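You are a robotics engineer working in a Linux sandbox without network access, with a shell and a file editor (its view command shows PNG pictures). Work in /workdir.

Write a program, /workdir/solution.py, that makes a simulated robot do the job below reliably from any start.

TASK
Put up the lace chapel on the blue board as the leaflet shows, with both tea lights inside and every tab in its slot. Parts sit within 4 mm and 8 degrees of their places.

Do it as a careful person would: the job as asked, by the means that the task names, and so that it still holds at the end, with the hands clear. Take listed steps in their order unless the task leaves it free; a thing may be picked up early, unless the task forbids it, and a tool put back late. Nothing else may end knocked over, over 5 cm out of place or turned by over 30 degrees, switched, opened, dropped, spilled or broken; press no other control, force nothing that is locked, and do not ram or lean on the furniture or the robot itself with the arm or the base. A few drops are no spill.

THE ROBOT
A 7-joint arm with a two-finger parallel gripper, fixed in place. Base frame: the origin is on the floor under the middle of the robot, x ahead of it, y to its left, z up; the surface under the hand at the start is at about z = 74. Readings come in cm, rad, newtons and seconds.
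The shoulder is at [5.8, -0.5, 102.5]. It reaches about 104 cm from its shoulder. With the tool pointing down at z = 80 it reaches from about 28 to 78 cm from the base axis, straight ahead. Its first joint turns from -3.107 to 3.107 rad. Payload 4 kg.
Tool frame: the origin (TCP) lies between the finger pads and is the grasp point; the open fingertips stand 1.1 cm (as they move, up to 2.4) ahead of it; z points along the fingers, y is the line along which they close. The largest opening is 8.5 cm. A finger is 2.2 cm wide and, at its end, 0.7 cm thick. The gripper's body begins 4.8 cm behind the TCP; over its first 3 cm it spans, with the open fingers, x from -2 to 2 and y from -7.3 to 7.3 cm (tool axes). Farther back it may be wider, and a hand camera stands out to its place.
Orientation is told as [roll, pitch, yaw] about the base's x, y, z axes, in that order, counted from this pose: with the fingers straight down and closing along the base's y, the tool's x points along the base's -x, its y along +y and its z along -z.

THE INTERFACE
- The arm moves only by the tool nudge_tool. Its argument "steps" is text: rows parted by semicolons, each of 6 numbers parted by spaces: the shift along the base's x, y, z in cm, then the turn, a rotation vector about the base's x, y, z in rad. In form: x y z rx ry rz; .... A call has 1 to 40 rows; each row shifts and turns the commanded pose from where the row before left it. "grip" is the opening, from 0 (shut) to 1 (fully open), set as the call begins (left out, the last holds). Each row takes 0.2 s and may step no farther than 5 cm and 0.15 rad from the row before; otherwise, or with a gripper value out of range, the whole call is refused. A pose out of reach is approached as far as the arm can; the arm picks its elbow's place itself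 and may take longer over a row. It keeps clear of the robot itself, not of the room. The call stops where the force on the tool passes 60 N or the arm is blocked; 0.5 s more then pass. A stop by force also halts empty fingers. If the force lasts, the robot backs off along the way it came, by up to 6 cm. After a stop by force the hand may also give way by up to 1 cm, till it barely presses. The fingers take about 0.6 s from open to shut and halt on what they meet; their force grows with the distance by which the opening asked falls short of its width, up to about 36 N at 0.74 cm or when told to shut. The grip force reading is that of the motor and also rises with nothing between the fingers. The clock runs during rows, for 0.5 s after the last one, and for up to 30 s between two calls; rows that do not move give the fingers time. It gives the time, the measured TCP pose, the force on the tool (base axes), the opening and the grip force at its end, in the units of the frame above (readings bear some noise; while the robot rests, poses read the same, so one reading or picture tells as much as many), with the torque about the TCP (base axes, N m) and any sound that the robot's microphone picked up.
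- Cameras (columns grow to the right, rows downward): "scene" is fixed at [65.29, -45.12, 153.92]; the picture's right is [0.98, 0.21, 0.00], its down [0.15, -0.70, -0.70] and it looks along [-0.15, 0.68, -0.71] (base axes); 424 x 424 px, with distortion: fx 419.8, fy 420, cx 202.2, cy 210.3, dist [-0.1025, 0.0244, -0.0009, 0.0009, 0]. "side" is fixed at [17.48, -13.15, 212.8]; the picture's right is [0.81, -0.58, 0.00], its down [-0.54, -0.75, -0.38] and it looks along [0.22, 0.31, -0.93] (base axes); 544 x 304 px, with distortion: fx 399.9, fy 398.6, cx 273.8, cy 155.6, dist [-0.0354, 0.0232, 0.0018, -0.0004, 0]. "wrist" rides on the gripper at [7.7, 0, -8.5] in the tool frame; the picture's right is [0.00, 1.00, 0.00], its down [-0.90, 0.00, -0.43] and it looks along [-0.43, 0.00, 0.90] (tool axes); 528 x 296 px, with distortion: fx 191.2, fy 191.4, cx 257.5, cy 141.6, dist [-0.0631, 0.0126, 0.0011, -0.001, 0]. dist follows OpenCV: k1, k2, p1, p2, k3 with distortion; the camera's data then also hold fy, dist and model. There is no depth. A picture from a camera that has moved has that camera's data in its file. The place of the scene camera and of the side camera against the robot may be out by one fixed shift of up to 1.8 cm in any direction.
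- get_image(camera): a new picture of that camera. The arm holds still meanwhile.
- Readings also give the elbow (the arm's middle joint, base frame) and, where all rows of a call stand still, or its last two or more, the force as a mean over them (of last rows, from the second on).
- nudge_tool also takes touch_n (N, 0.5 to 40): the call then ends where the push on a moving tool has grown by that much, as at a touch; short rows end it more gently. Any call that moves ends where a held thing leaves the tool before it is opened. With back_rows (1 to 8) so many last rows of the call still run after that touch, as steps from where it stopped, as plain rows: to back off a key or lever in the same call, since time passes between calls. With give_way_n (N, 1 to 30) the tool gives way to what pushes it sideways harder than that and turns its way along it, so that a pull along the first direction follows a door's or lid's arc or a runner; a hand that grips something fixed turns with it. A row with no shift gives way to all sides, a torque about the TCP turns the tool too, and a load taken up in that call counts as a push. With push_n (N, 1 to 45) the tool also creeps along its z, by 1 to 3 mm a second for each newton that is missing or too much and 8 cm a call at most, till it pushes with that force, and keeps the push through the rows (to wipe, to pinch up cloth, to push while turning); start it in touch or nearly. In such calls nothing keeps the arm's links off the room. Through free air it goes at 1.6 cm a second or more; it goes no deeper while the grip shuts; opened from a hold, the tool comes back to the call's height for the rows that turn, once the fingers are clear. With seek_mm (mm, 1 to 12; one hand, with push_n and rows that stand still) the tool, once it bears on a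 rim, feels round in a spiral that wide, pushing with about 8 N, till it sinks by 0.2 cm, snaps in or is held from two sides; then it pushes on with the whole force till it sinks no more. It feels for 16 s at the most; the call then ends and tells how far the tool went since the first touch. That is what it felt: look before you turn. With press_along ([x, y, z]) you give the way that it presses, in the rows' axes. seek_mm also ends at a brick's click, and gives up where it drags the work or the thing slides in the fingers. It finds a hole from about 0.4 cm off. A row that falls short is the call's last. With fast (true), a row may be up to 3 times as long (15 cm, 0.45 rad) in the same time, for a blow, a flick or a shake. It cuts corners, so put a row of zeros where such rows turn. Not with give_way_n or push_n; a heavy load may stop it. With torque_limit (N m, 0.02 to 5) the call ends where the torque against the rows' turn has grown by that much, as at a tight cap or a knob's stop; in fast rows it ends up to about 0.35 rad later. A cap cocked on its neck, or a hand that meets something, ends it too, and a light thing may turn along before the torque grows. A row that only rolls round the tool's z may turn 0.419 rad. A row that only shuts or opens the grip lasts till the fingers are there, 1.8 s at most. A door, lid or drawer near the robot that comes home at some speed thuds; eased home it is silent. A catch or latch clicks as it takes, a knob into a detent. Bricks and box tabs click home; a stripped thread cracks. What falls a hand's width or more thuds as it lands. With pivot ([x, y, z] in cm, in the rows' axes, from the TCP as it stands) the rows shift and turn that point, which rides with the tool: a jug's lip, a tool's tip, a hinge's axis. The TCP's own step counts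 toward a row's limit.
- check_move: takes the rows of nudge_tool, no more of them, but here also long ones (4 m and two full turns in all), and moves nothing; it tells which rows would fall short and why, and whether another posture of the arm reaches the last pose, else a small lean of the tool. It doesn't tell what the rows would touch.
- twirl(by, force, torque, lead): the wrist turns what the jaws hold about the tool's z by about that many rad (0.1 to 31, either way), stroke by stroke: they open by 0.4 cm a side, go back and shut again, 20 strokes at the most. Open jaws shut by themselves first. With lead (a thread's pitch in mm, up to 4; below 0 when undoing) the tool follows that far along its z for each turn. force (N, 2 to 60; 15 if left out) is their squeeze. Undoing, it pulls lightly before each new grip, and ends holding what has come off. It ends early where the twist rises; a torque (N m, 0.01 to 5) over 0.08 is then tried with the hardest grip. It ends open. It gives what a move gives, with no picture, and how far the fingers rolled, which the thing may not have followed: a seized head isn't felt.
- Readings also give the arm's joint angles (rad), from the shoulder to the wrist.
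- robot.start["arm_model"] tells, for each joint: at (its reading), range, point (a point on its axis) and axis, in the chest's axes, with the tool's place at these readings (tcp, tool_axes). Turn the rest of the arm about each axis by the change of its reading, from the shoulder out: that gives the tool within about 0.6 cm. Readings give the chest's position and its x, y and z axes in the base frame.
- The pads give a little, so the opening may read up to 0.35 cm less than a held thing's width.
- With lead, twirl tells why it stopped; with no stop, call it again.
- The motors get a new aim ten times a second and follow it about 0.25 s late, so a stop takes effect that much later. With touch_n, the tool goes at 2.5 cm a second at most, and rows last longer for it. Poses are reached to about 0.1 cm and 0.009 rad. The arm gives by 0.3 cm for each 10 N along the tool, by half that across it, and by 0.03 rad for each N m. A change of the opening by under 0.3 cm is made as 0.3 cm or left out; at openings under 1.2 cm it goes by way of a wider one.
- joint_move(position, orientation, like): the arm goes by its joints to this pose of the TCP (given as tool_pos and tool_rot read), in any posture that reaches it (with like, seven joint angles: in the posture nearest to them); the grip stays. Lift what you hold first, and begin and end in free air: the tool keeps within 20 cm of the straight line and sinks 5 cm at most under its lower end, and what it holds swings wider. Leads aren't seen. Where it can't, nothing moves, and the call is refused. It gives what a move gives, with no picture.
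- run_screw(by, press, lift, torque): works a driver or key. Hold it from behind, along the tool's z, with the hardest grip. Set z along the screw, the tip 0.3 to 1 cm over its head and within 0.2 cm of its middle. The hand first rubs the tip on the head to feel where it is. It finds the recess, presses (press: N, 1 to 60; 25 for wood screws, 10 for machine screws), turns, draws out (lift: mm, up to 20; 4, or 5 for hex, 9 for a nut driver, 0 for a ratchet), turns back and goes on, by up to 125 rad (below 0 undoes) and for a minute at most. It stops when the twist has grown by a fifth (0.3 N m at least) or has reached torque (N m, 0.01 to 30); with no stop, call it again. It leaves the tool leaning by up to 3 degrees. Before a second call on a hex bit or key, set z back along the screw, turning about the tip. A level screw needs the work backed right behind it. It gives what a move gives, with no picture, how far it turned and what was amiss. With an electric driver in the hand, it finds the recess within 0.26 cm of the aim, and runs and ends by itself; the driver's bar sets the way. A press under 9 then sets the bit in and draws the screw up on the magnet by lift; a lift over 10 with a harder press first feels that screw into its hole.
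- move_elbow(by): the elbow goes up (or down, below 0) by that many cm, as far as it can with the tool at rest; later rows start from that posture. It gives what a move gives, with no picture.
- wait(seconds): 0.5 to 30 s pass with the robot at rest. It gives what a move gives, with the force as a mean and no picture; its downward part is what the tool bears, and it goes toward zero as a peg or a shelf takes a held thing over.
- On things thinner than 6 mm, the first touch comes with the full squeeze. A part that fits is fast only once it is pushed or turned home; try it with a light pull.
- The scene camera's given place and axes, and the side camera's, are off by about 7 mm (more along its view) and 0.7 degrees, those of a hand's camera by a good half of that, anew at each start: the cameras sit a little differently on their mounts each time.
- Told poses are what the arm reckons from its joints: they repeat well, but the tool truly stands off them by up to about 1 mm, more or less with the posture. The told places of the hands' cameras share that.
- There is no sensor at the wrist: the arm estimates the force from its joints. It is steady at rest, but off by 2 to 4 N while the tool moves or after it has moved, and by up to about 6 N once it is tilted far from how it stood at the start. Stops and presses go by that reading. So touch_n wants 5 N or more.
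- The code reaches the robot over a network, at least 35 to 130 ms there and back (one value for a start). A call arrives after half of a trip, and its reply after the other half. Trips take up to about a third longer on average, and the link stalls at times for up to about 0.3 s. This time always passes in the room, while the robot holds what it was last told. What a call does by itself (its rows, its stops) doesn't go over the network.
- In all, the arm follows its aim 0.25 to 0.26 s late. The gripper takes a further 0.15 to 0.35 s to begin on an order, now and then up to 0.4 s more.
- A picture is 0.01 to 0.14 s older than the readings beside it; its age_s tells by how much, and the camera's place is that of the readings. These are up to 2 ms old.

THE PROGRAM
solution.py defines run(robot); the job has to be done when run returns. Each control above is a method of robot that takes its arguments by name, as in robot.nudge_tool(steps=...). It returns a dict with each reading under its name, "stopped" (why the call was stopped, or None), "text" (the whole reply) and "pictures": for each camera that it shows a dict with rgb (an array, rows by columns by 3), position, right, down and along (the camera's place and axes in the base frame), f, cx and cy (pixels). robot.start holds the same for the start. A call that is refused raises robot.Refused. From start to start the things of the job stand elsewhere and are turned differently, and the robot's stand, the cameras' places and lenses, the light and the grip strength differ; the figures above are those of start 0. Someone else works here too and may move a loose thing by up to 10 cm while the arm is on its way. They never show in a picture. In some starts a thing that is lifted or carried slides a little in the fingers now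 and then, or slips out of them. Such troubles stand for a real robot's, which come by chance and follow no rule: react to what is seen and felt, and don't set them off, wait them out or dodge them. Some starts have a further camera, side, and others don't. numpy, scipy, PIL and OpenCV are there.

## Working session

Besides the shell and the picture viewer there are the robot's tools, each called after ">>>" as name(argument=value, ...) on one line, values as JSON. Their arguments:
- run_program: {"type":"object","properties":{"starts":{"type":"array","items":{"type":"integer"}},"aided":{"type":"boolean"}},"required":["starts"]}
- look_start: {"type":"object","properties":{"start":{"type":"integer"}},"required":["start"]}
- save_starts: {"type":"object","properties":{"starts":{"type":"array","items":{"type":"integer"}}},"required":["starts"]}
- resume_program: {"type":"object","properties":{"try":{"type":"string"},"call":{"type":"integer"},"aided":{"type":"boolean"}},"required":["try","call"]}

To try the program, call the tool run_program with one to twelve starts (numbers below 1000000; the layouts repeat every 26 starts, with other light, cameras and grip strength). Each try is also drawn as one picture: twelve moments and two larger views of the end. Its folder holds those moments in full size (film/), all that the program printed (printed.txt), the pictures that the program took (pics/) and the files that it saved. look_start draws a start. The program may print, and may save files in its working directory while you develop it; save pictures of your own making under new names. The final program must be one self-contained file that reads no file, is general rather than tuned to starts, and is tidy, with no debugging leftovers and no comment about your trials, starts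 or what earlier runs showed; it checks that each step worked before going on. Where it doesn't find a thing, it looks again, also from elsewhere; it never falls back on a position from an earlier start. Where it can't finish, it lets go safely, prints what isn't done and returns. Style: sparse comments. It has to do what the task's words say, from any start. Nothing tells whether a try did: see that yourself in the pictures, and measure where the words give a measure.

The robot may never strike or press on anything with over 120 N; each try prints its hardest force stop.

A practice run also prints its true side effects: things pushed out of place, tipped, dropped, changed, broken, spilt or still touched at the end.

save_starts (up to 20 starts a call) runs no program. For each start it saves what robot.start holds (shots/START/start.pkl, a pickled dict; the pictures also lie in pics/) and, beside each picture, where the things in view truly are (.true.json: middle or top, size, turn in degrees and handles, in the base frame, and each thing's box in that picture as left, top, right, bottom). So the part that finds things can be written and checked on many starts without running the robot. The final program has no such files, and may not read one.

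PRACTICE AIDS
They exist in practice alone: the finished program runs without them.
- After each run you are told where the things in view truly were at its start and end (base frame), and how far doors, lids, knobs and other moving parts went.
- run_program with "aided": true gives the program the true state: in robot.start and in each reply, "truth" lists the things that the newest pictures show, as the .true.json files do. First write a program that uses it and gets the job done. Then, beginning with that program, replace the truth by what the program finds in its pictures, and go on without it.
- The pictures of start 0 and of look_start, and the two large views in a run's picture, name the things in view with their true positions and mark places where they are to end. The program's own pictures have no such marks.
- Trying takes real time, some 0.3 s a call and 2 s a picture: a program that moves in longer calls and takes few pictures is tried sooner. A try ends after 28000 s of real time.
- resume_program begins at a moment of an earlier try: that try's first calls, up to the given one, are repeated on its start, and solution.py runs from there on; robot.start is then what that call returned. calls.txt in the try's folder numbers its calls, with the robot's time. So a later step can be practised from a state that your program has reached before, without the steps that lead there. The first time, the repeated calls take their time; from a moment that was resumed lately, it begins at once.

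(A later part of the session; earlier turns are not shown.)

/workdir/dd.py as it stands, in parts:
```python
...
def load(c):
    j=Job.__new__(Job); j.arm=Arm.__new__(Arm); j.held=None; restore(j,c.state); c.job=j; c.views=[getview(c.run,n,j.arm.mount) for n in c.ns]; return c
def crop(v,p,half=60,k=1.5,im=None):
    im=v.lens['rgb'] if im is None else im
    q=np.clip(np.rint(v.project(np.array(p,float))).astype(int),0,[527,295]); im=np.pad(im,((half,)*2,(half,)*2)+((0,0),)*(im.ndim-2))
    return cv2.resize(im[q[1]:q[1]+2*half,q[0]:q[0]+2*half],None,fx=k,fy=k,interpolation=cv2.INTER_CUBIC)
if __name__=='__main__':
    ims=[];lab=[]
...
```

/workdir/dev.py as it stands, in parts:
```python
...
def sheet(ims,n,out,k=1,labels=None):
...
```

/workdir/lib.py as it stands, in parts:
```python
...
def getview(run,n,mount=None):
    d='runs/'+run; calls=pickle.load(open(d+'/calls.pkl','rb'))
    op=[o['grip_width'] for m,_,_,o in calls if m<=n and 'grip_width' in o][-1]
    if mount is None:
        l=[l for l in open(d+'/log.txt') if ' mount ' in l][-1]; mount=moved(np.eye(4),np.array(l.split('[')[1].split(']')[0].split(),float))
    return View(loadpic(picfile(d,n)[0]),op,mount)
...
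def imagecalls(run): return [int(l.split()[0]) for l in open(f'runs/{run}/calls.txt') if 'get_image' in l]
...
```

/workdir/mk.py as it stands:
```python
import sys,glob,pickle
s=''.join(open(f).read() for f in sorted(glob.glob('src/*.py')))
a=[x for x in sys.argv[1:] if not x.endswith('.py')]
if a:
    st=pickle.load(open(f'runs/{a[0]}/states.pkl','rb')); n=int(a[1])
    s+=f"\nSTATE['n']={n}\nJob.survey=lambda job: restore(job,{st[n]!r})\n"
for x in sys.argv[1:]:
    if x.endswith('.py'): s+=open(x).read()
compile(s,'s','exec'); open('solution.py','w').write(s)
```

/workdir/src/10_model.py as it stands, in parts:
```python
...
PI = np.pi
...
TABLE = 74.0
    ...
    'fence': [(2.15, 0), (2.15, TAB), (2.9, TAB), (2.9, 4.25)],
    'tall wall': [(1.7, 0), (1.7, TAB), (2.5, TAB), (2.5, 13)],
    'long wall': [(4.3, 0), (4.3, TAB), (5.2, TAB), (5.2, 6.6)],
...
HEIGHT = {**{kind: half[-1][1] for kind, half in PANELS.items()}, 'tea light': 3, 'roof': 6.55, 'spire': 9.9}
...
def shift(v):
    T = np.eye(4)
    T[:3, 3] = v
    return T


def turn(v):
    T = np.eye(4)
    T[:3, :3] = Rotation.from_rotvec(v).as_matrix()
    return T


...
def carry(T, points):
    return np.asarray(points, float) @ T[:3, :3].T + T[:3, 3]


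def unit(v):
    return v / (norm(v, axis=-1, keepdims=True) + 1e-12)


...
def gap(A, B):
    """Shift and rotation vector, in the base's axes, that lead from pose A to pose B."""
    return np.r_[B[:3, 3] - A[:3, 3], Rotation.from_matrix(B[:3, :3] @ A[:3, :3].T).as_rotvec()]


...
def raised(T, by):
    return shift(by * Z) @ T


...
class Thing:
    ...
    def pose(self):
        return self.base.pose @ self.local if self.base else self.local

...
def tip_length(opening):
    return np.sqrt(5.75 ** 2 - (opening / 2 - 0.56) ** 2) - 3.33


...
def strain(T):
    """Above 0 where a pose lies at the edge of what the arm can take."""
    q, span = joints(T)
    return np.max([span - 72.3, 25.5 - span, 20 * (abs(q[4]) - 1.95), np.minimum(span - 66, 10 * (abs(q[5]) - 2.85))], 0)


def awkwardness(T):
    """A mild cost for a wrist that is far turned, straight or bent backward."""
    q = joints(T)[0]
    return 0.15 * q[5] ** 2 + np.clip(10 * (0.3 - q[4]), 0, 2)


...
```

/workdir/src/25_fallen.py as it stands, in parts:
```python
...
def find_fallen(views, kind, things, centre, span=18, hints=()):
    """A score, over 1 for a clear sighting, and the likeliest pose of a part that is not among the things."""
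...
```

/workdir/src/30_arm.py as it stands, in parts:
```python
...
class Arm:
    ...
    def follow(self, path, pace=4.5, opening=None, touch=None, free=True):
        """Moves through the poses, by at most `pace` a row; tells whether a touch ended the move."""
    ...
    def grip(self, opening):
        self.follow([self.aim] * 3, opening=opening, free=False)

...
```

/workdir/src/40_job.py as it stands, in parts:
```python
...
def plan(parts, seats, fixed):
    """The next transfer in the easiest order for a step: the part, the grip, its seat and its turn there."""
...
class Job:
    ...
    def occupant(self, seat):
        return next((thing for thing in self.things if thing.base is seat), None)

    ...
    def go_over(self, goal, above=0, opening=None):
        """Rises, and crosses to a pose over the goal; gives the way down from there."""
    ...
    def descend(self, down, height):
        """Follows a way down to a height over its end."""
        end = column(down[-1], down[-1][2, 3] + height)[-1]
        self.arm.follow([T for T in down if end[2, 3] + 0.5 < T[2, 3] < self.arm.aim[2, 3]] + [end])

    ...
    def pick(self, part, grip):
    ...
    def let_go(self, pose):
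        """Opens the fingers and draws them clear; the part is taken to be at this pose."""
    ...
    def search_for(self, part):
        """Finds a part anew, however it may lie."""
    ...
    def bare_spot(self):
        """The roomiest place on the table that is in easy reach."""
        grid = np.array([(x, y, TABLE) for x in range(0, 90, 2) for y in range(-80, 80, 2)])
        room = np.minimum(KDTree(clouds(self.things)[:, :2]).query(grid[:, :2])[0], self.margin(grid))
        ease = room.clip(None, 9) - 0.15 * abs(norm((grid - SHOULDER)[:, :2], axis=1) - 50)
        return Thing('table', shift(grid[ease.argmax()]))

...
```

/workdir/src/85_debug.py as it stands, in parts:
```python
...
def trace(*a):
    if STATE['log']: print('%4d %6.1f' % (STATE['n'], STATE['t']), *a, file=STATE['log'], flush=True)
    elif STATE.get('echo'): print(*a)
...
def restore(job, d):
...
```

```bash
cd /workdir && rm -f v/a.png && cat > t10.py <<'E'
from dd import *
def jobat(run,n):
    st=pickle.load(open(f'runs/{run}/states.pkl','rb')); k=max(m for m in st if m<=n)
    j=Job.__new__(Job); j.arm=Arm.__new__(Arm); j.held=None; restore(j,st[k]); return j
def viewsat(run,n,j,count=8): return [getview(run,m,j.arm.mount) for m in [m for m in imagecalls(run) if m<=n][-count:]]
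if __name__=='__main__':
    ims=[]
    for run,n,kind,p in (('018_start13',1304,'fence',(48,22,74)),('018_start13',1459,'fence',(50,22,74)),('018_start5',265,'tall wall',(34,46,81))):
        j=jobat(run,n); V=viewsat(run,n,j); others=[t for t in j.things if not t.astray]
        s,T=find_fallen(V,kind,others,np.array(p,float)); print(s)
        ims+=[crop(v,p,60,1.5) for v in V]+[crop(v,p,60,1.5,np.repeat((v.layers['found']*127+128).astype(np.uint8)[...,None],3,2)) for v in V]
    sheet(ims,8,'v/a.png',1,['']*len(ims))
E
python3 t10.py
```

```text
0.639073567920263
0.866928427029898
0.9721853514106971
```

View /workdir/v/a.png

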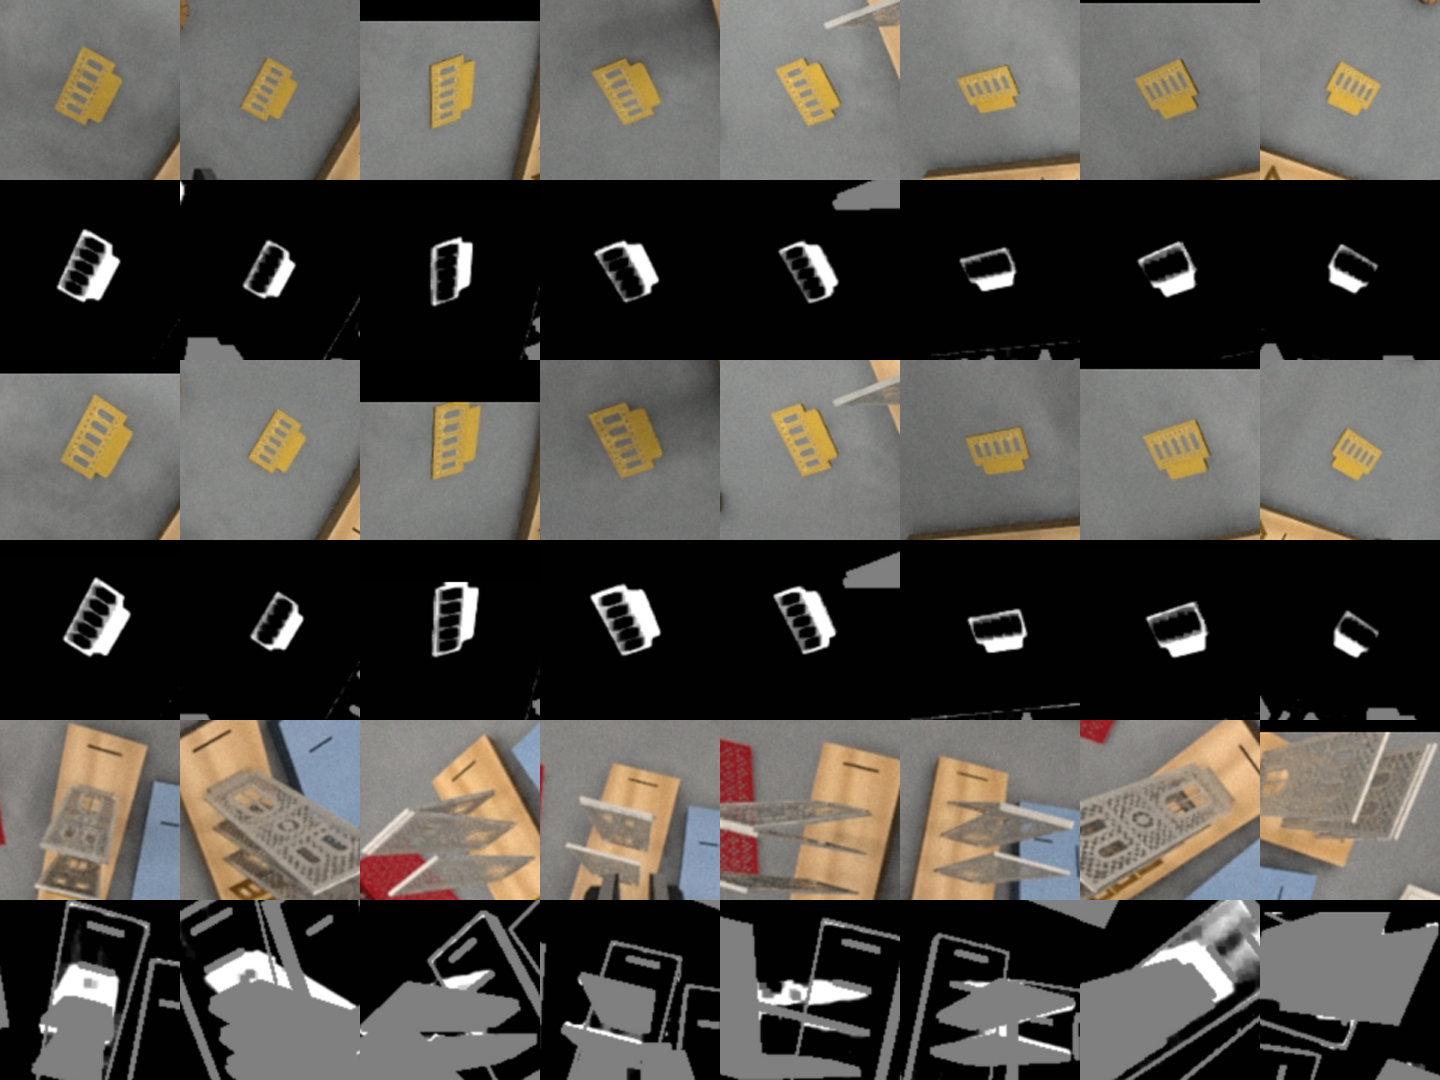

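```bash
cd /workdir && cat > cc.py <<'E'
import pickle,sys,numpy as np
calls=pickle.load(open(f'runs/{sys.argv[1]}/calls.pkl','rb'))
ns=eval(sys.argv[2]); key=sys.argv[3] if len(sys.argv)>3 else None
for n,a,k,o in calls:
    if n in ns:
        if a=='get_image':
            if key: print(n,[(t['name'],t['centre'],t.get('tilt'),t.get('foot_top_z')) for t in o.get('truth',[]) if key in t['name']])
            continue
        rows=np.array([r.split() for r in k['steps'].split(';')],float) if 'steps' in k else np.zeros((1,6))
        print(n,a[:5],len(rows),rows.sum(0)[:3].round(2),{x:round(y,2) for x,y in k.items() if x in('grip','touch_n')},o['tool_pos'],o['force'],o['grip_width'],o['finger_force'],(o['stopped'] or '')[:50],o.get('sound',''))
E
python3 cc.py 018_start13 '[*range(666,672),*range(692,697),*range(161,165),*range(185,190),*range(1437,1441),*range(2144,2149)]'
```

```text
161 nudge 1 [-0.01  0.01  0.  ] {} [60.19, -25.42, 82.87] [-0.3, 0.2, 2.6] 8.04 0.1  
162 nudge 2 [-0.28 -0.03 -4.99] {'touch_n': 8} [59.84, -25.37, 77.83] [-1.1, 0.8, 3.2] 8.04 0.1  
163 nudge 3 [0. 0. 0.] {'grip': 0.0} [59.91, -25.59, 78.95] [-3.3, 0.5, 10.9] 1.84 26.9 stopped in row 3: the held thing left the tool; th 
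164 nudge 12 [-5.4   3.28 14.56] {} [59.91, -25.53, 83.92] [-2.0, -0.1, 3.7] 0.0 22.1 stopped in row 4: the held thing left the tool; th 
185 nudge 1 [0.02 0.01 0.  ] {} [61.43, -24.99, 82.02] [0.7, 1.9, 2.6] 8.08 0.1  
186 nudge 2 [ 1.08 -0.39 -4.88] {'touch_n': 8} [62.56, -25.37, 77.09] [-1.6, 0.8, 3.4] 8.04 0.1  
187 nudge 3 [0. 0. 0.] {'grip': 0.0} [62.57, -25.36, 77.13] [-1.6, 0.9, 3.3] 6.6 27.3  
188 nudge 5 [0.  0.  2.5] {} [62.54, -25.34, 79.57] [-0.4, 3.7, -0.2] 5.47 0.2 stopped in row 5: the held thing left the tool; th 
189 nudge 1 [0. 0. 0.] {} [62.54, -25.34, 79.58] [-0.3, 3.8, -0.1] 0.0 22.9  
666 nudge 5 [ 0.    0.   -9.18] {} [58.31, -2.66, 82.86] [-0.9, 1.0, 2.1] 6.43 0.1  
667 nudge 1 [ 0.01 -0.01 -0.01] {} [58.31, -2.67, 82.84] [-0.9, 0.7, 2.3] 6.43 0.0  
668 nudge 2 [ 0.01 -0.01 -5.01] {'touch_n': 8} [58.33, -2.72, 77.74] [-0.1, 2.0, 3.6] 6.43 0.1  
669 nudge 3 [0. 0. 0.] {'grip': 0.0} [58.58, -2.8, 78.41] [-0.4, 2.2, 11.8] 0.0 17.7  
670 nudge 3 [0. 0. 0.] {'grip': 0.75} [58.59, -2.79, 78.42] [0.4, 2.8, 1.3] 6.4 0.0  
671 nudge 4 [ 0.01 -0.    5.01] {} [58.34, -2.76, 82.79] [1.5, 1.7, 1.3] 6.36 0.0  
692 nudge 1 [ 0.  0. -0.] {} [57.51, -2.62, 82.85] [-0.6, 1.2, 1.7] 6.4 0.0  
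693 nudge 2 [-1.29  0.01 -4.83] {'touch_n': 8} [56.16, -2.62, 78.0] [0.3, 1.8, 3.2] 6.4 0.2  
694 nudge 3 [0. 0. 0.] {'grip': 0.0} [56.24, -2.63, 78.12] [-0.4, 1.0, 4.3] 4.99 27.9  
695 nudge 5 [0.  0.  2.5] {} [56.21, -2.65, 80.56] [0.3, 1.7, 2.1] 4.99 29.1  
1437 nudge 1 [ 0.01 -0.    0.01] {} [47.81, 27.72, 78.73] [4.3, 3.8, 3.3] 7.15 0.1  
1438 nudge 2 [ 0.07 -4.2  -2.7 ] {'touch_n': 8} [47.9, 23.49, 76.12] [3.1, 2.7, 1.8] 7.2 0.1  
1439 nudge 3 [0. 0. 0.] {'grip': 0.0} [47.89, 23.6, 76.43] [1.7, 4.4, 9.6] 0.0 18.4  
1440 nudge 3 [0. 0. 0.] {'grip': 0.85} [47.89, 23.62, 76.41] [3.8, 2.0, 3.4] 7.2 0.1  
2144 nudge 3 [0. 0. 0.] {'grip': 0.0} [41.89, -25.64, 80.35] [-1.8, 1.9, 3.7] 0.24 22.6  
2145 nudge 5 [0.  0.  2.5] {} [41.89, -25.66, 82.87] [-2.0, 2.1, 2.3] 0.24 22.9  
2147 nudge 33 [-7.02 -5.95 13.09] {} [35.15, -31.4, 95.9] [-3.2, 0.8, 3.3] 0.0 22.4 stopped in row 33: the held thing left the tool; t 
2148 nudge 1 [0. 0. 0.] {} [35.15, -31.4, 95.9] [-3.3, 0.5, 3.6] 0.0 22.9  
```

```bash
cd /workdir && cat > x/pinch.py <<'E'
def _build(job):
    arm=job.arm; part=[t for t in job.things if t.astray and t.kind=='tall wall'][0]
    def centre():
        r=arm.robot.get_image(camera='wrist'); p=carry(part.pose,[0,0,6.5])
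        return np.array(min([t for t in r['truth'] if 'tall' in t['name']],key=lambda t:norm(p-t['centre']))['centre'])
    first=True
    for cmd in (4.75,0):
      for tilt in (0,0.12,0.26):
        for depth in (-0.15,-0.05,0.07,0.2):
            F=part.pose@shift(6.7*Z); ax=unit(F[:3,0]*[1,1,0]); 
            R=np.eye(4); R[:3,1]=ax; R[:3,2]=-Z; R[:3,0]=np.cross(ax,-Z)
            R=min([R,R@turn(PI*Z)],key=lambda U:awkwardness(shift(F[:3,3])@U))@turn(tilt*Y)
            goal=shift([*F[:2,3],TABLE-depth+1.1*np.sin(tilt)])@R@shift(-tip_length(5)*Z)
            if first: job.descend(job.go_over(goal,4,6.2),3); first=False
            arm.follow([raised(goal,1)]); arm.follow([goal],pace=.5)
            arm.follow([goal])
            try:
                arm.grip(cmd); a=(arm.opening,round(gap(goal,arm.pose)[2],2),arm.force[2])
                arm.follow([raised(goal,2)],pace=.6,free=False); b=arm.opening
                arm.follow([raised(goal,0.1+max(0,depth))],pace=.6,free=False)
            except Trouble as t: a=b=str(t)
            trace('PINCH',cmd,tilt,depth,a,b)
            with suppress(Trouble): arm.grip(6.2)
            arm.follow([raised(goal,3)],opening=6.2)
            if isinstance(b,str) or b<4.9:
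                e=centre()-carry(part.pose,[0,0,6.5]); trace('  moved',e.round(2))
                if norm(e)>0.4: job.search_for(part); first=True
Job.build=_build
E
python3 mk.py 018_start13 728 x/pinch.py
```

```text
(no output)
```

>>> resume_program(try="018_start13", call=728, aided=true)

```text
start 13: the program crashed; ended at 1587 s after 4 calls; force stops 0; side effects: none; picture: runs/019_start13/film.png
truly, at the start (base frame, cm): blue slotted board middle [46.3, -10.4, 75.1], turned -172.0 degrees; lace fence middle [35.5, 9.2, 76.8], turned -91.0 degrees; lace fence middle [39.3, 9.1, 76.8], turned -91.0 degrees; lace fence middle [43.1, 9.0, 76.8], turned -91.0 degrees; lace fence middle [46.9, 9.0, 76.8], turned -91.0 degrees; tall lace wall middle [50.8, 8.9, 81.1], turned -91.0 degrees; tall lace wall middle [54.6, 8.8, 81.1], turned -91.0 degrees; tall lace wall middle [58.4, 8.7, 81.1], turned -91.0 degrees; tall lace wall middle [62.2, 8.6, 81.1], turned -91.0 degrees; lace fir middle [35.2, -29.8, 79.2], turned -92.0 degrees; lace fir middle [39.0, -30.0, 79.2], turned -92.0 degrees; lace fir middle [42.8, -30.1, 79.2], turned -92.0 degrees; long lace wall middle [46.6, -30.2, 77.9], turned -92.0 degrees; long lace wall middle [50.4, -30.4, 77.9], turned -92.0 degrees; lace gable middle [54.1, -30.5, 79.9], turned -92.0 degrees; lace gable middle [57.9, -30.6, 79.9], turned -92.0 degrees
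truly, at the end (base frame, cm): blue slotted board middle [46.3, -10.4, 75.1], turned -172.0 degrees; lace fence middle [35.5, 9.2, 76.8], turned -91.0 degrees; lace fence middle [39.3, 9.1, 76.8], turned -91.0 degrees; lace fence middle [43.1, 9.0, 76.8], turned -91.0 degrees; lace fence middle [46.9, 9.0, 76.8], turned -91.0 degrees; tall lace wall middle [50.8, 8.9, 81.1], turned -91.0 degrees; tall lace wall middle [54.6, 8.8, 81.1], turned -91.0 degrees; tall lace wall middle [58.4, 8.7, 81.1], turned -91.0 degrees; tall lace wall middle [62.2, 8.6, 81.1], turned -91.0 degrees; lace fir middle [35.2, -29.9, 79.2], turned -92.0 degrees; lace fir middle [39.0, -30.0, 79.2], turned -92.0 degrees; lace fir middle [42.8, -30.2, 79.2], turned -92.0 degrees; long lace wall middle [46.6, -30.3, 77.9], turned -92.0 degrees; long lace wall middle [50.4, -30.5, 77.9], turned -92.0 degrees; lace gable middle [54.2, -30.6, 79.9], turned -92.0 degrees; lace gable middle [60.8, -25.1, 75.6], turned -89.0 degrees
Stopped: a pose was out of reach
Traceback (most recent call last):
  File "solution.py", line 1575, in run
    try: _run(spy)
         ~~~~^^^^^
  File "solution.py", line 1534, in run
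    job.finish()
    ~~~~~~~~~~^^
  File "solution.py", line 1523, in finish
    self.arm.follow(column(self.arm.aim, TABLE + 34))
    ~~~~~~~~~~~~~~~^^^^^^^^^^^^^^^^^^^^^^^^^^^^^^^^^^
  File "solution.py", line 838, in follow
    raise (Dropped if 'left the tool' in reason else Trouble)(reason.split(';')[0])
<run_path>.Trouble: a pose was out of reach
```

```bash
cd /workdir && cat > x/lay.py <<'E'
def lay(job,kind,spot=None):
    arm=job.arm; parts=[t for t in job.things if t.kind==kind and t.root is not job.board and not t.astray]
    seats=[s for s in job.board.seats if s.kind==kind and not job.occupant(s)]
    part,grip,seat,twist=plan(parts,seats,[t for t in job.things if t not in parts])
    job.pick(part,grip); p=job.bare_spot().pose[:3,3] if spot is None else spot
    R=part.pose.copy(); R[:3,3]=0
    T=min([shift(p+0.4*Z)@R@turn(s*0.45*X)@shift(-0.0*Z)@inv(job.hold) for s in (1,-1)],key=lambda U:awkwardness(U)+strain(U).clip(0))
    T=shift(-(T@job.hold)[:3,2]*[1,1,0]*HEIGHT[kind])@T
    job.descend(job.go_over(T,5),0); job.grip=grip._replace(run=5); job.let_go(T@job.hold); trace('LAID',kind)
    return part
E
sed -i "s/part=\[t for t in job.things if t.astray and t.kind=='tall wall'\]\[0\]/part=lay(job,'tall wall'); job.search_for(part)/" x/pinch.py
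python3 mk.py x/lay.py x/pinch.py
```

```text
(no output)
```

>>> run_program(starts=[13,6], aided=true)

```text
start 13: the program ran to its end; ended at 657 s after 363 calls; force stops 1, the hardest at 60 N; side effects: none; picture: runs/020_start13/film.png
truly, at the start (base frame, cm): blue slotted board middle [46.3, -10.4, 75.1], turned -172.0 degrees; lace fence middle [35.5, 9.2, 76.8], turned -91.0 degrees; lace fence middle [39.3, 9.1, 76.8], turned -91.0 degrees; lace fence middle [43.1, 9.0, 76.8], turned -91.0 degrees; lace fence middle [46.9, 9.0, 76.8], turned -91.0 degrees; tall lace wall middle [50.8, 8.9, 81.1], turned -91.0 degrees; tall lace wall middle [54.6, 8.8, 81.1], turned -91.0 degrees; tall lace wall middle [58.4, 8.7, 81.1], turned -91.0 degrees; tall lace wall middle [62.2, 8.6, 81.1], turned -91.0 degrees; lace fir middle [35.2, -29.8, 79.2], turned -92.0 degrees; lace fir middle [39.0, -30.0, 79.2], turned -92.0 degrees; lace fir middle [42.8, -30.1, 79.2], turned -92.0 degrees; long lace wall middle [46.6, -30.2, 77.9], turned -92.0 degrees; long lace wall middle [50.4, -30.4, 77.9], turned -92.0 degrees; lace gable middle [54.1, -30.5, 79.9], turned -92.0 degrees; lace gable middle [57.9, -30.6, 79.9], turned -92.0 degrees
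truly, at the end (base frame, cm): blue slotted board middle [46.3, -10.4, 75.1], turned -172.0 degrees; lace fence middle [35.4, 9.2, 76.8], turned -91.0 degrees; lace fence middle [39.2, 9.1, 76.8], turned -91.0 degrees; lace fence middle [43.0, 9.0, 76.8], turned -91.0 degrees; lace fence middle [46.8, 8.9, 76.8], turned -91.0 degrees; tall lace wall middle [50.8, 8.9, 81.1], turned -91.0 degrees; tall lace wall middle [54.6, 8.8, 81.1], turned -91.0 degrees; tall lace wall middle [58.4, 8.7, 81.1], turned -91.0 degrees; tall lace wall middle [41.1, -49.2, 74.1], turned -92.0 degrees; lace fir middle [35.2, -29.8, 79.2], turned -92.0 degrees; lace fir middle [39.0, -30.0, 79.2], turned -92.0 degrees; lace fir middle [42.8, -30.1, 79.2], turned -92.0 degrees; long lace wall middle [46.6, -30.2, 77.9], turned -92.0 degrees; long lace wall middle [50.4, -30.4, 77.9], turned -92.0 degrees; lace gable middle [54.1, -30.5, 79.9], turned -92.0 degrees; lace gable middle [57.9, -30.6, 79.9], turned -92.0 degrees

start 6: the program ran to its end; ended at 531 s after 322 calls; force stops 0; side effects: none; picture: runs/020_start6/film.png
truly, at the start (base frame, cm): blue slotted board middle [45.5, 25.8, 75.1], turned 134.0 degrees; lace fence middle [22.3, 36.8, 76.8], turned -45.0 degrees; lace fence middle [25.0, 39.5, 76.8], turned -45.0 degrees; lace fence middle [27.7, 42.2, 76.8], turned -45.0 degrees; lace fence middle [30.4, 44.9, 76.8], turned -45.0 degrees; tall lace wall middle [33.1, 47.7, 81.1], turned -45.0 degrees; tall lace wall middle [35.8, 50.3, 81.1], turned -45.0 degrees; tall lace wall middle [38.5, 53.0, 81.1], turned -45.0 degrees; tall lace wall middle [41.2, 55.7, 81.1], turned -45.0 degrees; lace fir middle [61.7, 4.4, 79.2], turned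 -38.0 degrees; lace fir middle [64.0, 7.4, 79.2], turned -38.0 degrees; lace fir middle [66.4, 10.4, 79.2], turned -38.0 degrees; long lace wall middle [68.7, 13.4, 77.9], turned -38.0 degrees; long lace wall middle [71.0, 16.4, 77.9], turned -38.0 degrees; lace gable middle [73.4, 19.4, 79.9], turned -38.0 degrees; lace gable middle [75.7, 22.4, 79.9], turned -38.0 degrees
truly, at the end (base frame, cm): blue slotted board middle [45.5, 25.8, 75.1], turned 134.0 degrees; lace fence middle [22.3, 36.8, 76.8], turned -45.0 degrees; lace fence middle [25.0, 39.5, 76.8], turned -45.0 degrees; lace fence middle [27.7, 42.2, 76.8], turned -45.0 degrees; lace fence middle [30.4, 44.9, 76.8], turned -45.0 degrees; tall lace wall middle [33.1, 47.7, 81.1], turned -45.0 degrees; tall lace wall middle [35.8, 50.3, 81.1], turned -45.0 degrees; tall lace wall middle [38.5, 53.0, 81.1], turned -45.0 degrees; tall lace wall middle [55.4, 38.3, 74.1], turned -44.0 degrees; lace fir middle [61.7, 4.4, 79.2], turned -38.0 degrees; lace fir middle [64.0, 7.4, 79.2], turned -38.0 degrees; lace fir middle [66.4, 10.4, 79.2], turned -38.0 degrees; long lace wall middle [68.7, 13.4, 77.9], turned -38.0 degrees; long lace wall middle [71.0, 16.4, 77.9], turned -38.0 degrees; lace gable middle [73.4, 19.4, 79.9], turned -38.0 degrees; lace gable middle [75.7, 22.4, 79.9], turned -38.0 degrees
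```

```bash
cd /workdir; grep -hE "PINCH|  moved|FOUND|LAID" runs/020_*/log.txt | sed 's/np.float64//g' | cut -c1-150
```

```text
  62  141.0 LAID tall wall
  80  184.7 FOUND 1.71 ('tall wall', [[-0.014, -0.006, 1.0, 34.762], [-1.0, 0.002, -0.014, -45.808], [-0.002, -1.0, -0.006, 74.225], [0.0, 0.0, 0.0, 1
  89  211.7 PINCH 4.75 0 -0.15 (4.75, (0.11), (5.7)) 4.72
  92  214.0   moved [-0.06  0.   -0.03]
  98  221.5 PINCH 4.75 0 -0.05 (4.75, (0.18), (4.9)) 4.72
 101  223.8   moved [-0.06 -0.2  -0.03]
 107  231.3 PINCH 4.75 0 0.07 (4.99, (0.1), (5.1)) 4.99
 114  239.9 PINCH 4.75 0 0.2 stopped in row 4: the held thing left the tool stopped in row 4: the held thing left the tool
 117  242.3   moved [-0.16 -0.1  -0.03]
 123  250.6 PINCH 4.75 0.12 -0.15 (4.75, (0.09), (3.3)) 4.75
 126  253.0   moved [-0.06  0.   -0.03]
 132  260.3 PINCH 4.75 0.12 -0.05 (4.99, (0.04), (4.5)) 4.99
 140  270.1 PINCH 4.75 0.12 0.07 (4.99, (0.1), (5.2)) 4.99
 148  279.3 PINCH 4.75 0.12 0.2 (4.99, (0.24), (6.1)) 4.99
 156  288.8 PINCH 4.75 0.26 -0.15 (4.92, (-0.01), (3.4)) 4.72
 159  291.1   moved [-0.06  0.   -0.03]
 165  298.2 PINCH 4.75 0.26 -0.05 (4.99, (0.03), (3.0)) 4.99
 173  309.3 PINCH 4.75 0.26 0.07 (4.99, (0.09), (4.3)) 4.99
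 181  318.7 PINCH 4.75 0.26 0.2 (4.99, (0.21), (5.9)) 4.99
 188  326.6 PINCH 0 0 -0.15 stopped in row 3: the held thing left the tool stopped in row 3: the held thing left the tool
 191  329.4   moved [-0.16 -0.5  -0.03]
 210  369.5 FOUND 1.77 ('tall wall', [[0.019, 0.015, 1.0, 34.633], [1.0, -0.018, -0.019, -46.345], [0.018, 1.0, -0.016, 74.302], [0.0, 0.0, 0.0, 1.0]]
 217  389.6 PINCH 0 0 -0.05 stopped in row 3: the held thing left the tool stopped in row 3: the held thing left the tool
 220  392.2   moved [-0.13 -0.83 -0.03]
 239  428.3 FOUND 1.67 ('tall wall', [[0.015, -0.003, 1.0, 34.572], [1.0, -0.02, -0.015, -47.278], [0.02, 1.0, 0.003, 74.105], [0.0, 0.0, 0.0, 1.0]])
 246  450.6 PINCH 0 0 0.07 stopped in row 4: the held thing left the tool stopped in row 4: the held thing left the tool
 249  453.5   moved [-0.07 -0.43 -0.03]
 267  496.9 FOUND 1.74 ('tall wall', [[-0.024, -0.011, 1.0, 34.555], [-1.0, 0.011, -0.023, -47.655], [-0.011, -1.0, -0.011, 74.299], [0.0, 0.0, 0.0, 1
 273  515.3 PINCH 0 0 0.2 stopped in row 2: the force on the tool passed its limit at 60 N (the readings are from after the stop) stopped in row 2: th
 276  517.7   moved [ 0.05 -1.29 -0.03]
 294  559.1 FOUND 1.66 ('tall wall', [[-0.023, -0.003, 1.0, 34.659], [-1.0, 0.021, -0.023, -49.01], [-0.021, -1.0, -0.004, 74.184], [0.0, 0.0, 0.0, 1.
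 302  581.9 PINCH 0 0.12 -0.15 (4.92, (0.01), (4.0)) 4.92
 310  591.6 PINCH 0 0.12 -0.05 (4.99, (0.04), (2.9)) 4.99
 318  601.2 PINCH 0 0.12 0.07 (4.99, (0.11), (4.9)) 4.99
 326  611.2 PINCH 0 0.12 0.2 (4.99, (0.25), (6.8)) 4.99
 333  620.1 PINCH 0 0.26 -0.15 stopped in row 3: the held thing left the tool stopped in row 3: the held thing left the tool
 336  622.7   moved [-0.06 -0.04 -0.03]
 342  630.1 PINCH 0 0.26 -0.05 (4.99, (0.03), (3.2)) 4.99
 350  639.7 PINCH 0 0.26 0.07 (4.99, (0.1), (4.4)) 4.99
 358  650.5 PINCH 0 0.26 0.2 (4.99, (0.24), (5.5)) 4.99
  63  132.8 LAID tall wall
  80  168.2 FOUND 1.26 ('tall wall', [[0.709, 0.008, -0.706, 59.48], [-0.706, -0.009, -0.709, 43.492], [-0.012, 1.0, -0.001, 74.115], [0.0, 0.0, 0.0, 
  89  198.2 PINCH 4.75 0 -0.15 (4.8, (0.08), (0.6)) 4.72
  92  200.5   moved [ 0.01  0.01 -0.03]
  98  207.6 PINCH 4.75 0 -0.05 (4.99, (-0.0), (-0.4)) 4.99
 106  216.7 PINCH 4.75 0 0.07 (4.99, (0.08), (3.1)) 4.99
 114  226.6 PINCH 4.75 0 0.2 (4.99, (0.22), (5.0)) 4.99
 122  237.1 PINCH 4.75 0.12 -0.15 (4.8, (0.08), (0.5)) 4.75
 125  239.4   moved [-0.09 -0.09 -0.03]
 131  246.2 PINCH 4.75 0.12 -0.05 (4.99, (0.04), (1.5)) 4.99
 139  256.7 PINCH 4.75 0.12 0.07 (4.99, (0.11), (2.0)) 4.99
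 147  265.8 PINCH 4.75 0.12 0.2 (4.99, (0.22), (3.1)) 4.99
 155  276.5 PINCH 4.75 0.26 -0.15 (4.96, (-0.04), (-0.7)) 4.96
 163  285.8 PINCH 4.75 0.26 -0.05 (4.99, (0.05), (-0.5)) 4.99
 171  295.0 PINCH 4.75 0.26 0.07 (4.99, (0.09), (1.6)) 4.99
 179  304.0 PINCH 4.75 0.26 0.2 (4.99, (0.23), (1.8)) 4.99
 187  314.0 PINCH 0 0 -0.15 (4.92, (-0.0), (-0.5)) 4.92
 195  323.1 PINCH 0 0 -0.05 (4.99, (-0.01), (0.9)) 4.99
 203  332.7 PINCH 0 0 0.07 (4.99, (0.14), (2.0)) 4.99
 211  341.6 PINCH 0 0 0.2 (4.99, (0.26), (3.3)) 4.99
 218  349.9 PINCH 0 0.12 -0.15 stopped in row 3: the held thing left the tool stopped in row 3: the held thing left the tool
 221  352.6   moved [ 0.91 -0.99 -0.03]
 241  393.6 FOUND 1.47 ('tall wall', [[0.725, -0.02, -0.689, 60.256], [-0.688, 0.022, -0.725, 42.605], [0.029, 1.0, 0.002, 74.139], [0.0, 0.0, 0.0, 1.
 249  417.3 PINCH 0 0.12 -0.05 (4.99, (0.01), (-1.2)) 4.99
 257  426.8 PINCH 0 0.12 0.07 (4.99, (0.11), (2.1)) 4.99
 265  436.3 PINCH 0 0.12 0.2 (4.99, (0.23), (2.7)) 4.99
 271  443.5 PINCH 0 0.26 -0.15 stopped in row 2: the held thing left the tool stopped in row 2: the held thing left the tool
 274  446.0   moved [-0.38  0.41 -0.03]
 293  484.1 FOUND 1.38 ('tall wall', [[-0.708, 0.008, -0.706, 59.994], [0.706, -0.016, -0.708, 42.871], [-0.017, -1.0, 0.006, 74.099], [0.0, 0.0, 0.0,
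 301  506.0 PINCH 0 0.26 -0.05 (4.99, (-0.01), (1.2)) 4.99
 309  515.6 PINCH 0 0.26 0.07 (4.99, (0.11), (4.9)) 4.99
 317  525.3 PINCH 0 0.26 0.2 (4.99, (0.23), (2.5)) 4.99
```

```bash
cd /workdir && grep -H "MOVED" runs/*/log.txt | cut -c1-160 | head -20; grep -H "left the tool" runs/0{0,1[0-6]}*/log.txt | grep -v TROUBLE | cut -c1-120 | head -20; cat t2.py t9.py
```

```text
runs/014_start2/log.txt: 220  322.8 !! {'stopped': 'stopped in row 6: the held thing left the tool; the commanded pose i
runs/014_start3/log.txt: 216  307.7 !! {'stopped': 'stopped in row 9: the held thing left the tool; the commanded pose i
runs/014_start3/log.txt: 328  446.8 !! {'stopped': 'stopped in row 5: the held thing left the tool; the commanded pose i
runs/015_start0/log.txt:  69  117.9 !! {'stopped': 'stopped in row 8: the held thing left the tool; the commanded pose i
runs/015_start0/log.txt: 234  337.7 !! {'stopped': 'stopped in row 20: the held thing left the tool; the commanded pose 
runs/015_start0/log.txt: 316  449.3 !! {'stopped': 'stopped in row 6: the held thing left the tool; the commanded pose i
from lib import *
def world(s):
    T=truth(s); j=Job.__new__(Job); j.held=None
    b=[t for t in T if 'board' in t['name']][0]; j.board=Thing('board',flat(*b['centre'][:2],np.radians(b['yaw']),74)); j.things=[j.board]
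    for kind,a,c in (('narrow rack',['fence'],['tall']),('wide rack',['fir'],['long','gable'])):
        A=np.array([t['centre'] for t in T if any(n in t['name'] for n in a)]);C=np.array([t['centre'] for t in T if any(n in t['name'] for n in c)])
        d=C.mean(0)-A.mean(0); p=Thing(kind,flat(*np.r_[A,C].mean(0)[:2],np.arctan2(d[1],d[0]),74)); j.things+=[p]+[Thing(q.kind,np.eye(4),q) for q in p.seats]
    return j
if __name__=='__main__':
  for s in range(26):
    j=world(s); o=[]; t0=time.time()
    for kinds in STEPS:
        while True:
            parts=[t for t in j.things if t.kind in kinds and t.root is not j.board]; seats=[q for q in j.board.seats if q.kind in kinds and not j.occupant(q)]
            if not parts: j.things+=[Thing(q.kind,np.eye(4),q) for q in seats]; break
            part,seat,G,tw=plan(parts,seats,[t for t in j.things if t not in parts]); j.things.remove(part)
            pts=np.concatenate([carry(t.pose,cloud(t.kind)) for t in j.things if t.kind not in PLATES]); A=part.pose@G; B=seat.pose@tw@G
            cs=[np.array(column(T,T[2,3]+15)) for T in (A,B)]; c=min(clearance(c,1.3,pts).min() for c in cs); st=max(strain(c).max() for c in cs)
            o.append('%s%.0f'%(part.kind[:2],np.degrees(np.arccos(-G[2,2])))+('/c%.1f'%c if c<.5 else '')+('/S%.1f'%st if st>0.05 else ''))
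            part.base,part.local=seat,tw; j.things.append(part)
    print(s,'%.0fs'%(time.time()-t0),*o)
from dd import *
import lib
C=cases(sys.argv[1]); prev={}
try: F=pickle.load(open('found.pkl','rb'))
except Exception: F={}
for i in eval(sys.argv[2]):
    c=load(C[i]); j=c.job; STATE['echo']=0
    if i not in F:
        j.update(j.things,c.views,c.T[:3,3])
        F[i]=find_fallen(c.views,c.kind,j.things,c.T[:3,3],hints=[raised(q.pose,h) for q in j.free_seats(c.kind) for h in (0,.9)])[1]; pickle.dump(F,open('found.pkl','wb'))
    p=Thing(c.kind,grounded(c.kind,F[i])); t0=time.time()
    print(i,c.kind,'tilt %.0f'%np.degrees(np.arccos(p.pose[2,2])),end=' ')
    if j.settle(p): print('settled'); continue
    STATE['echo']=1
    try: cost,g,place,tw=plan_rescue(p,j.rests(c.kind),j.things,[]); print('      %.0fs'%(time.time()-t0),'tilts',[round(np.degrees(np.arccos(-(T@g.pose)[2,2]))) for T in (p.pose,place.pose@tw)],flush=True)
    except Trouble as t: print(t)grep: runs/00*/log.txt: No such file or directory
```

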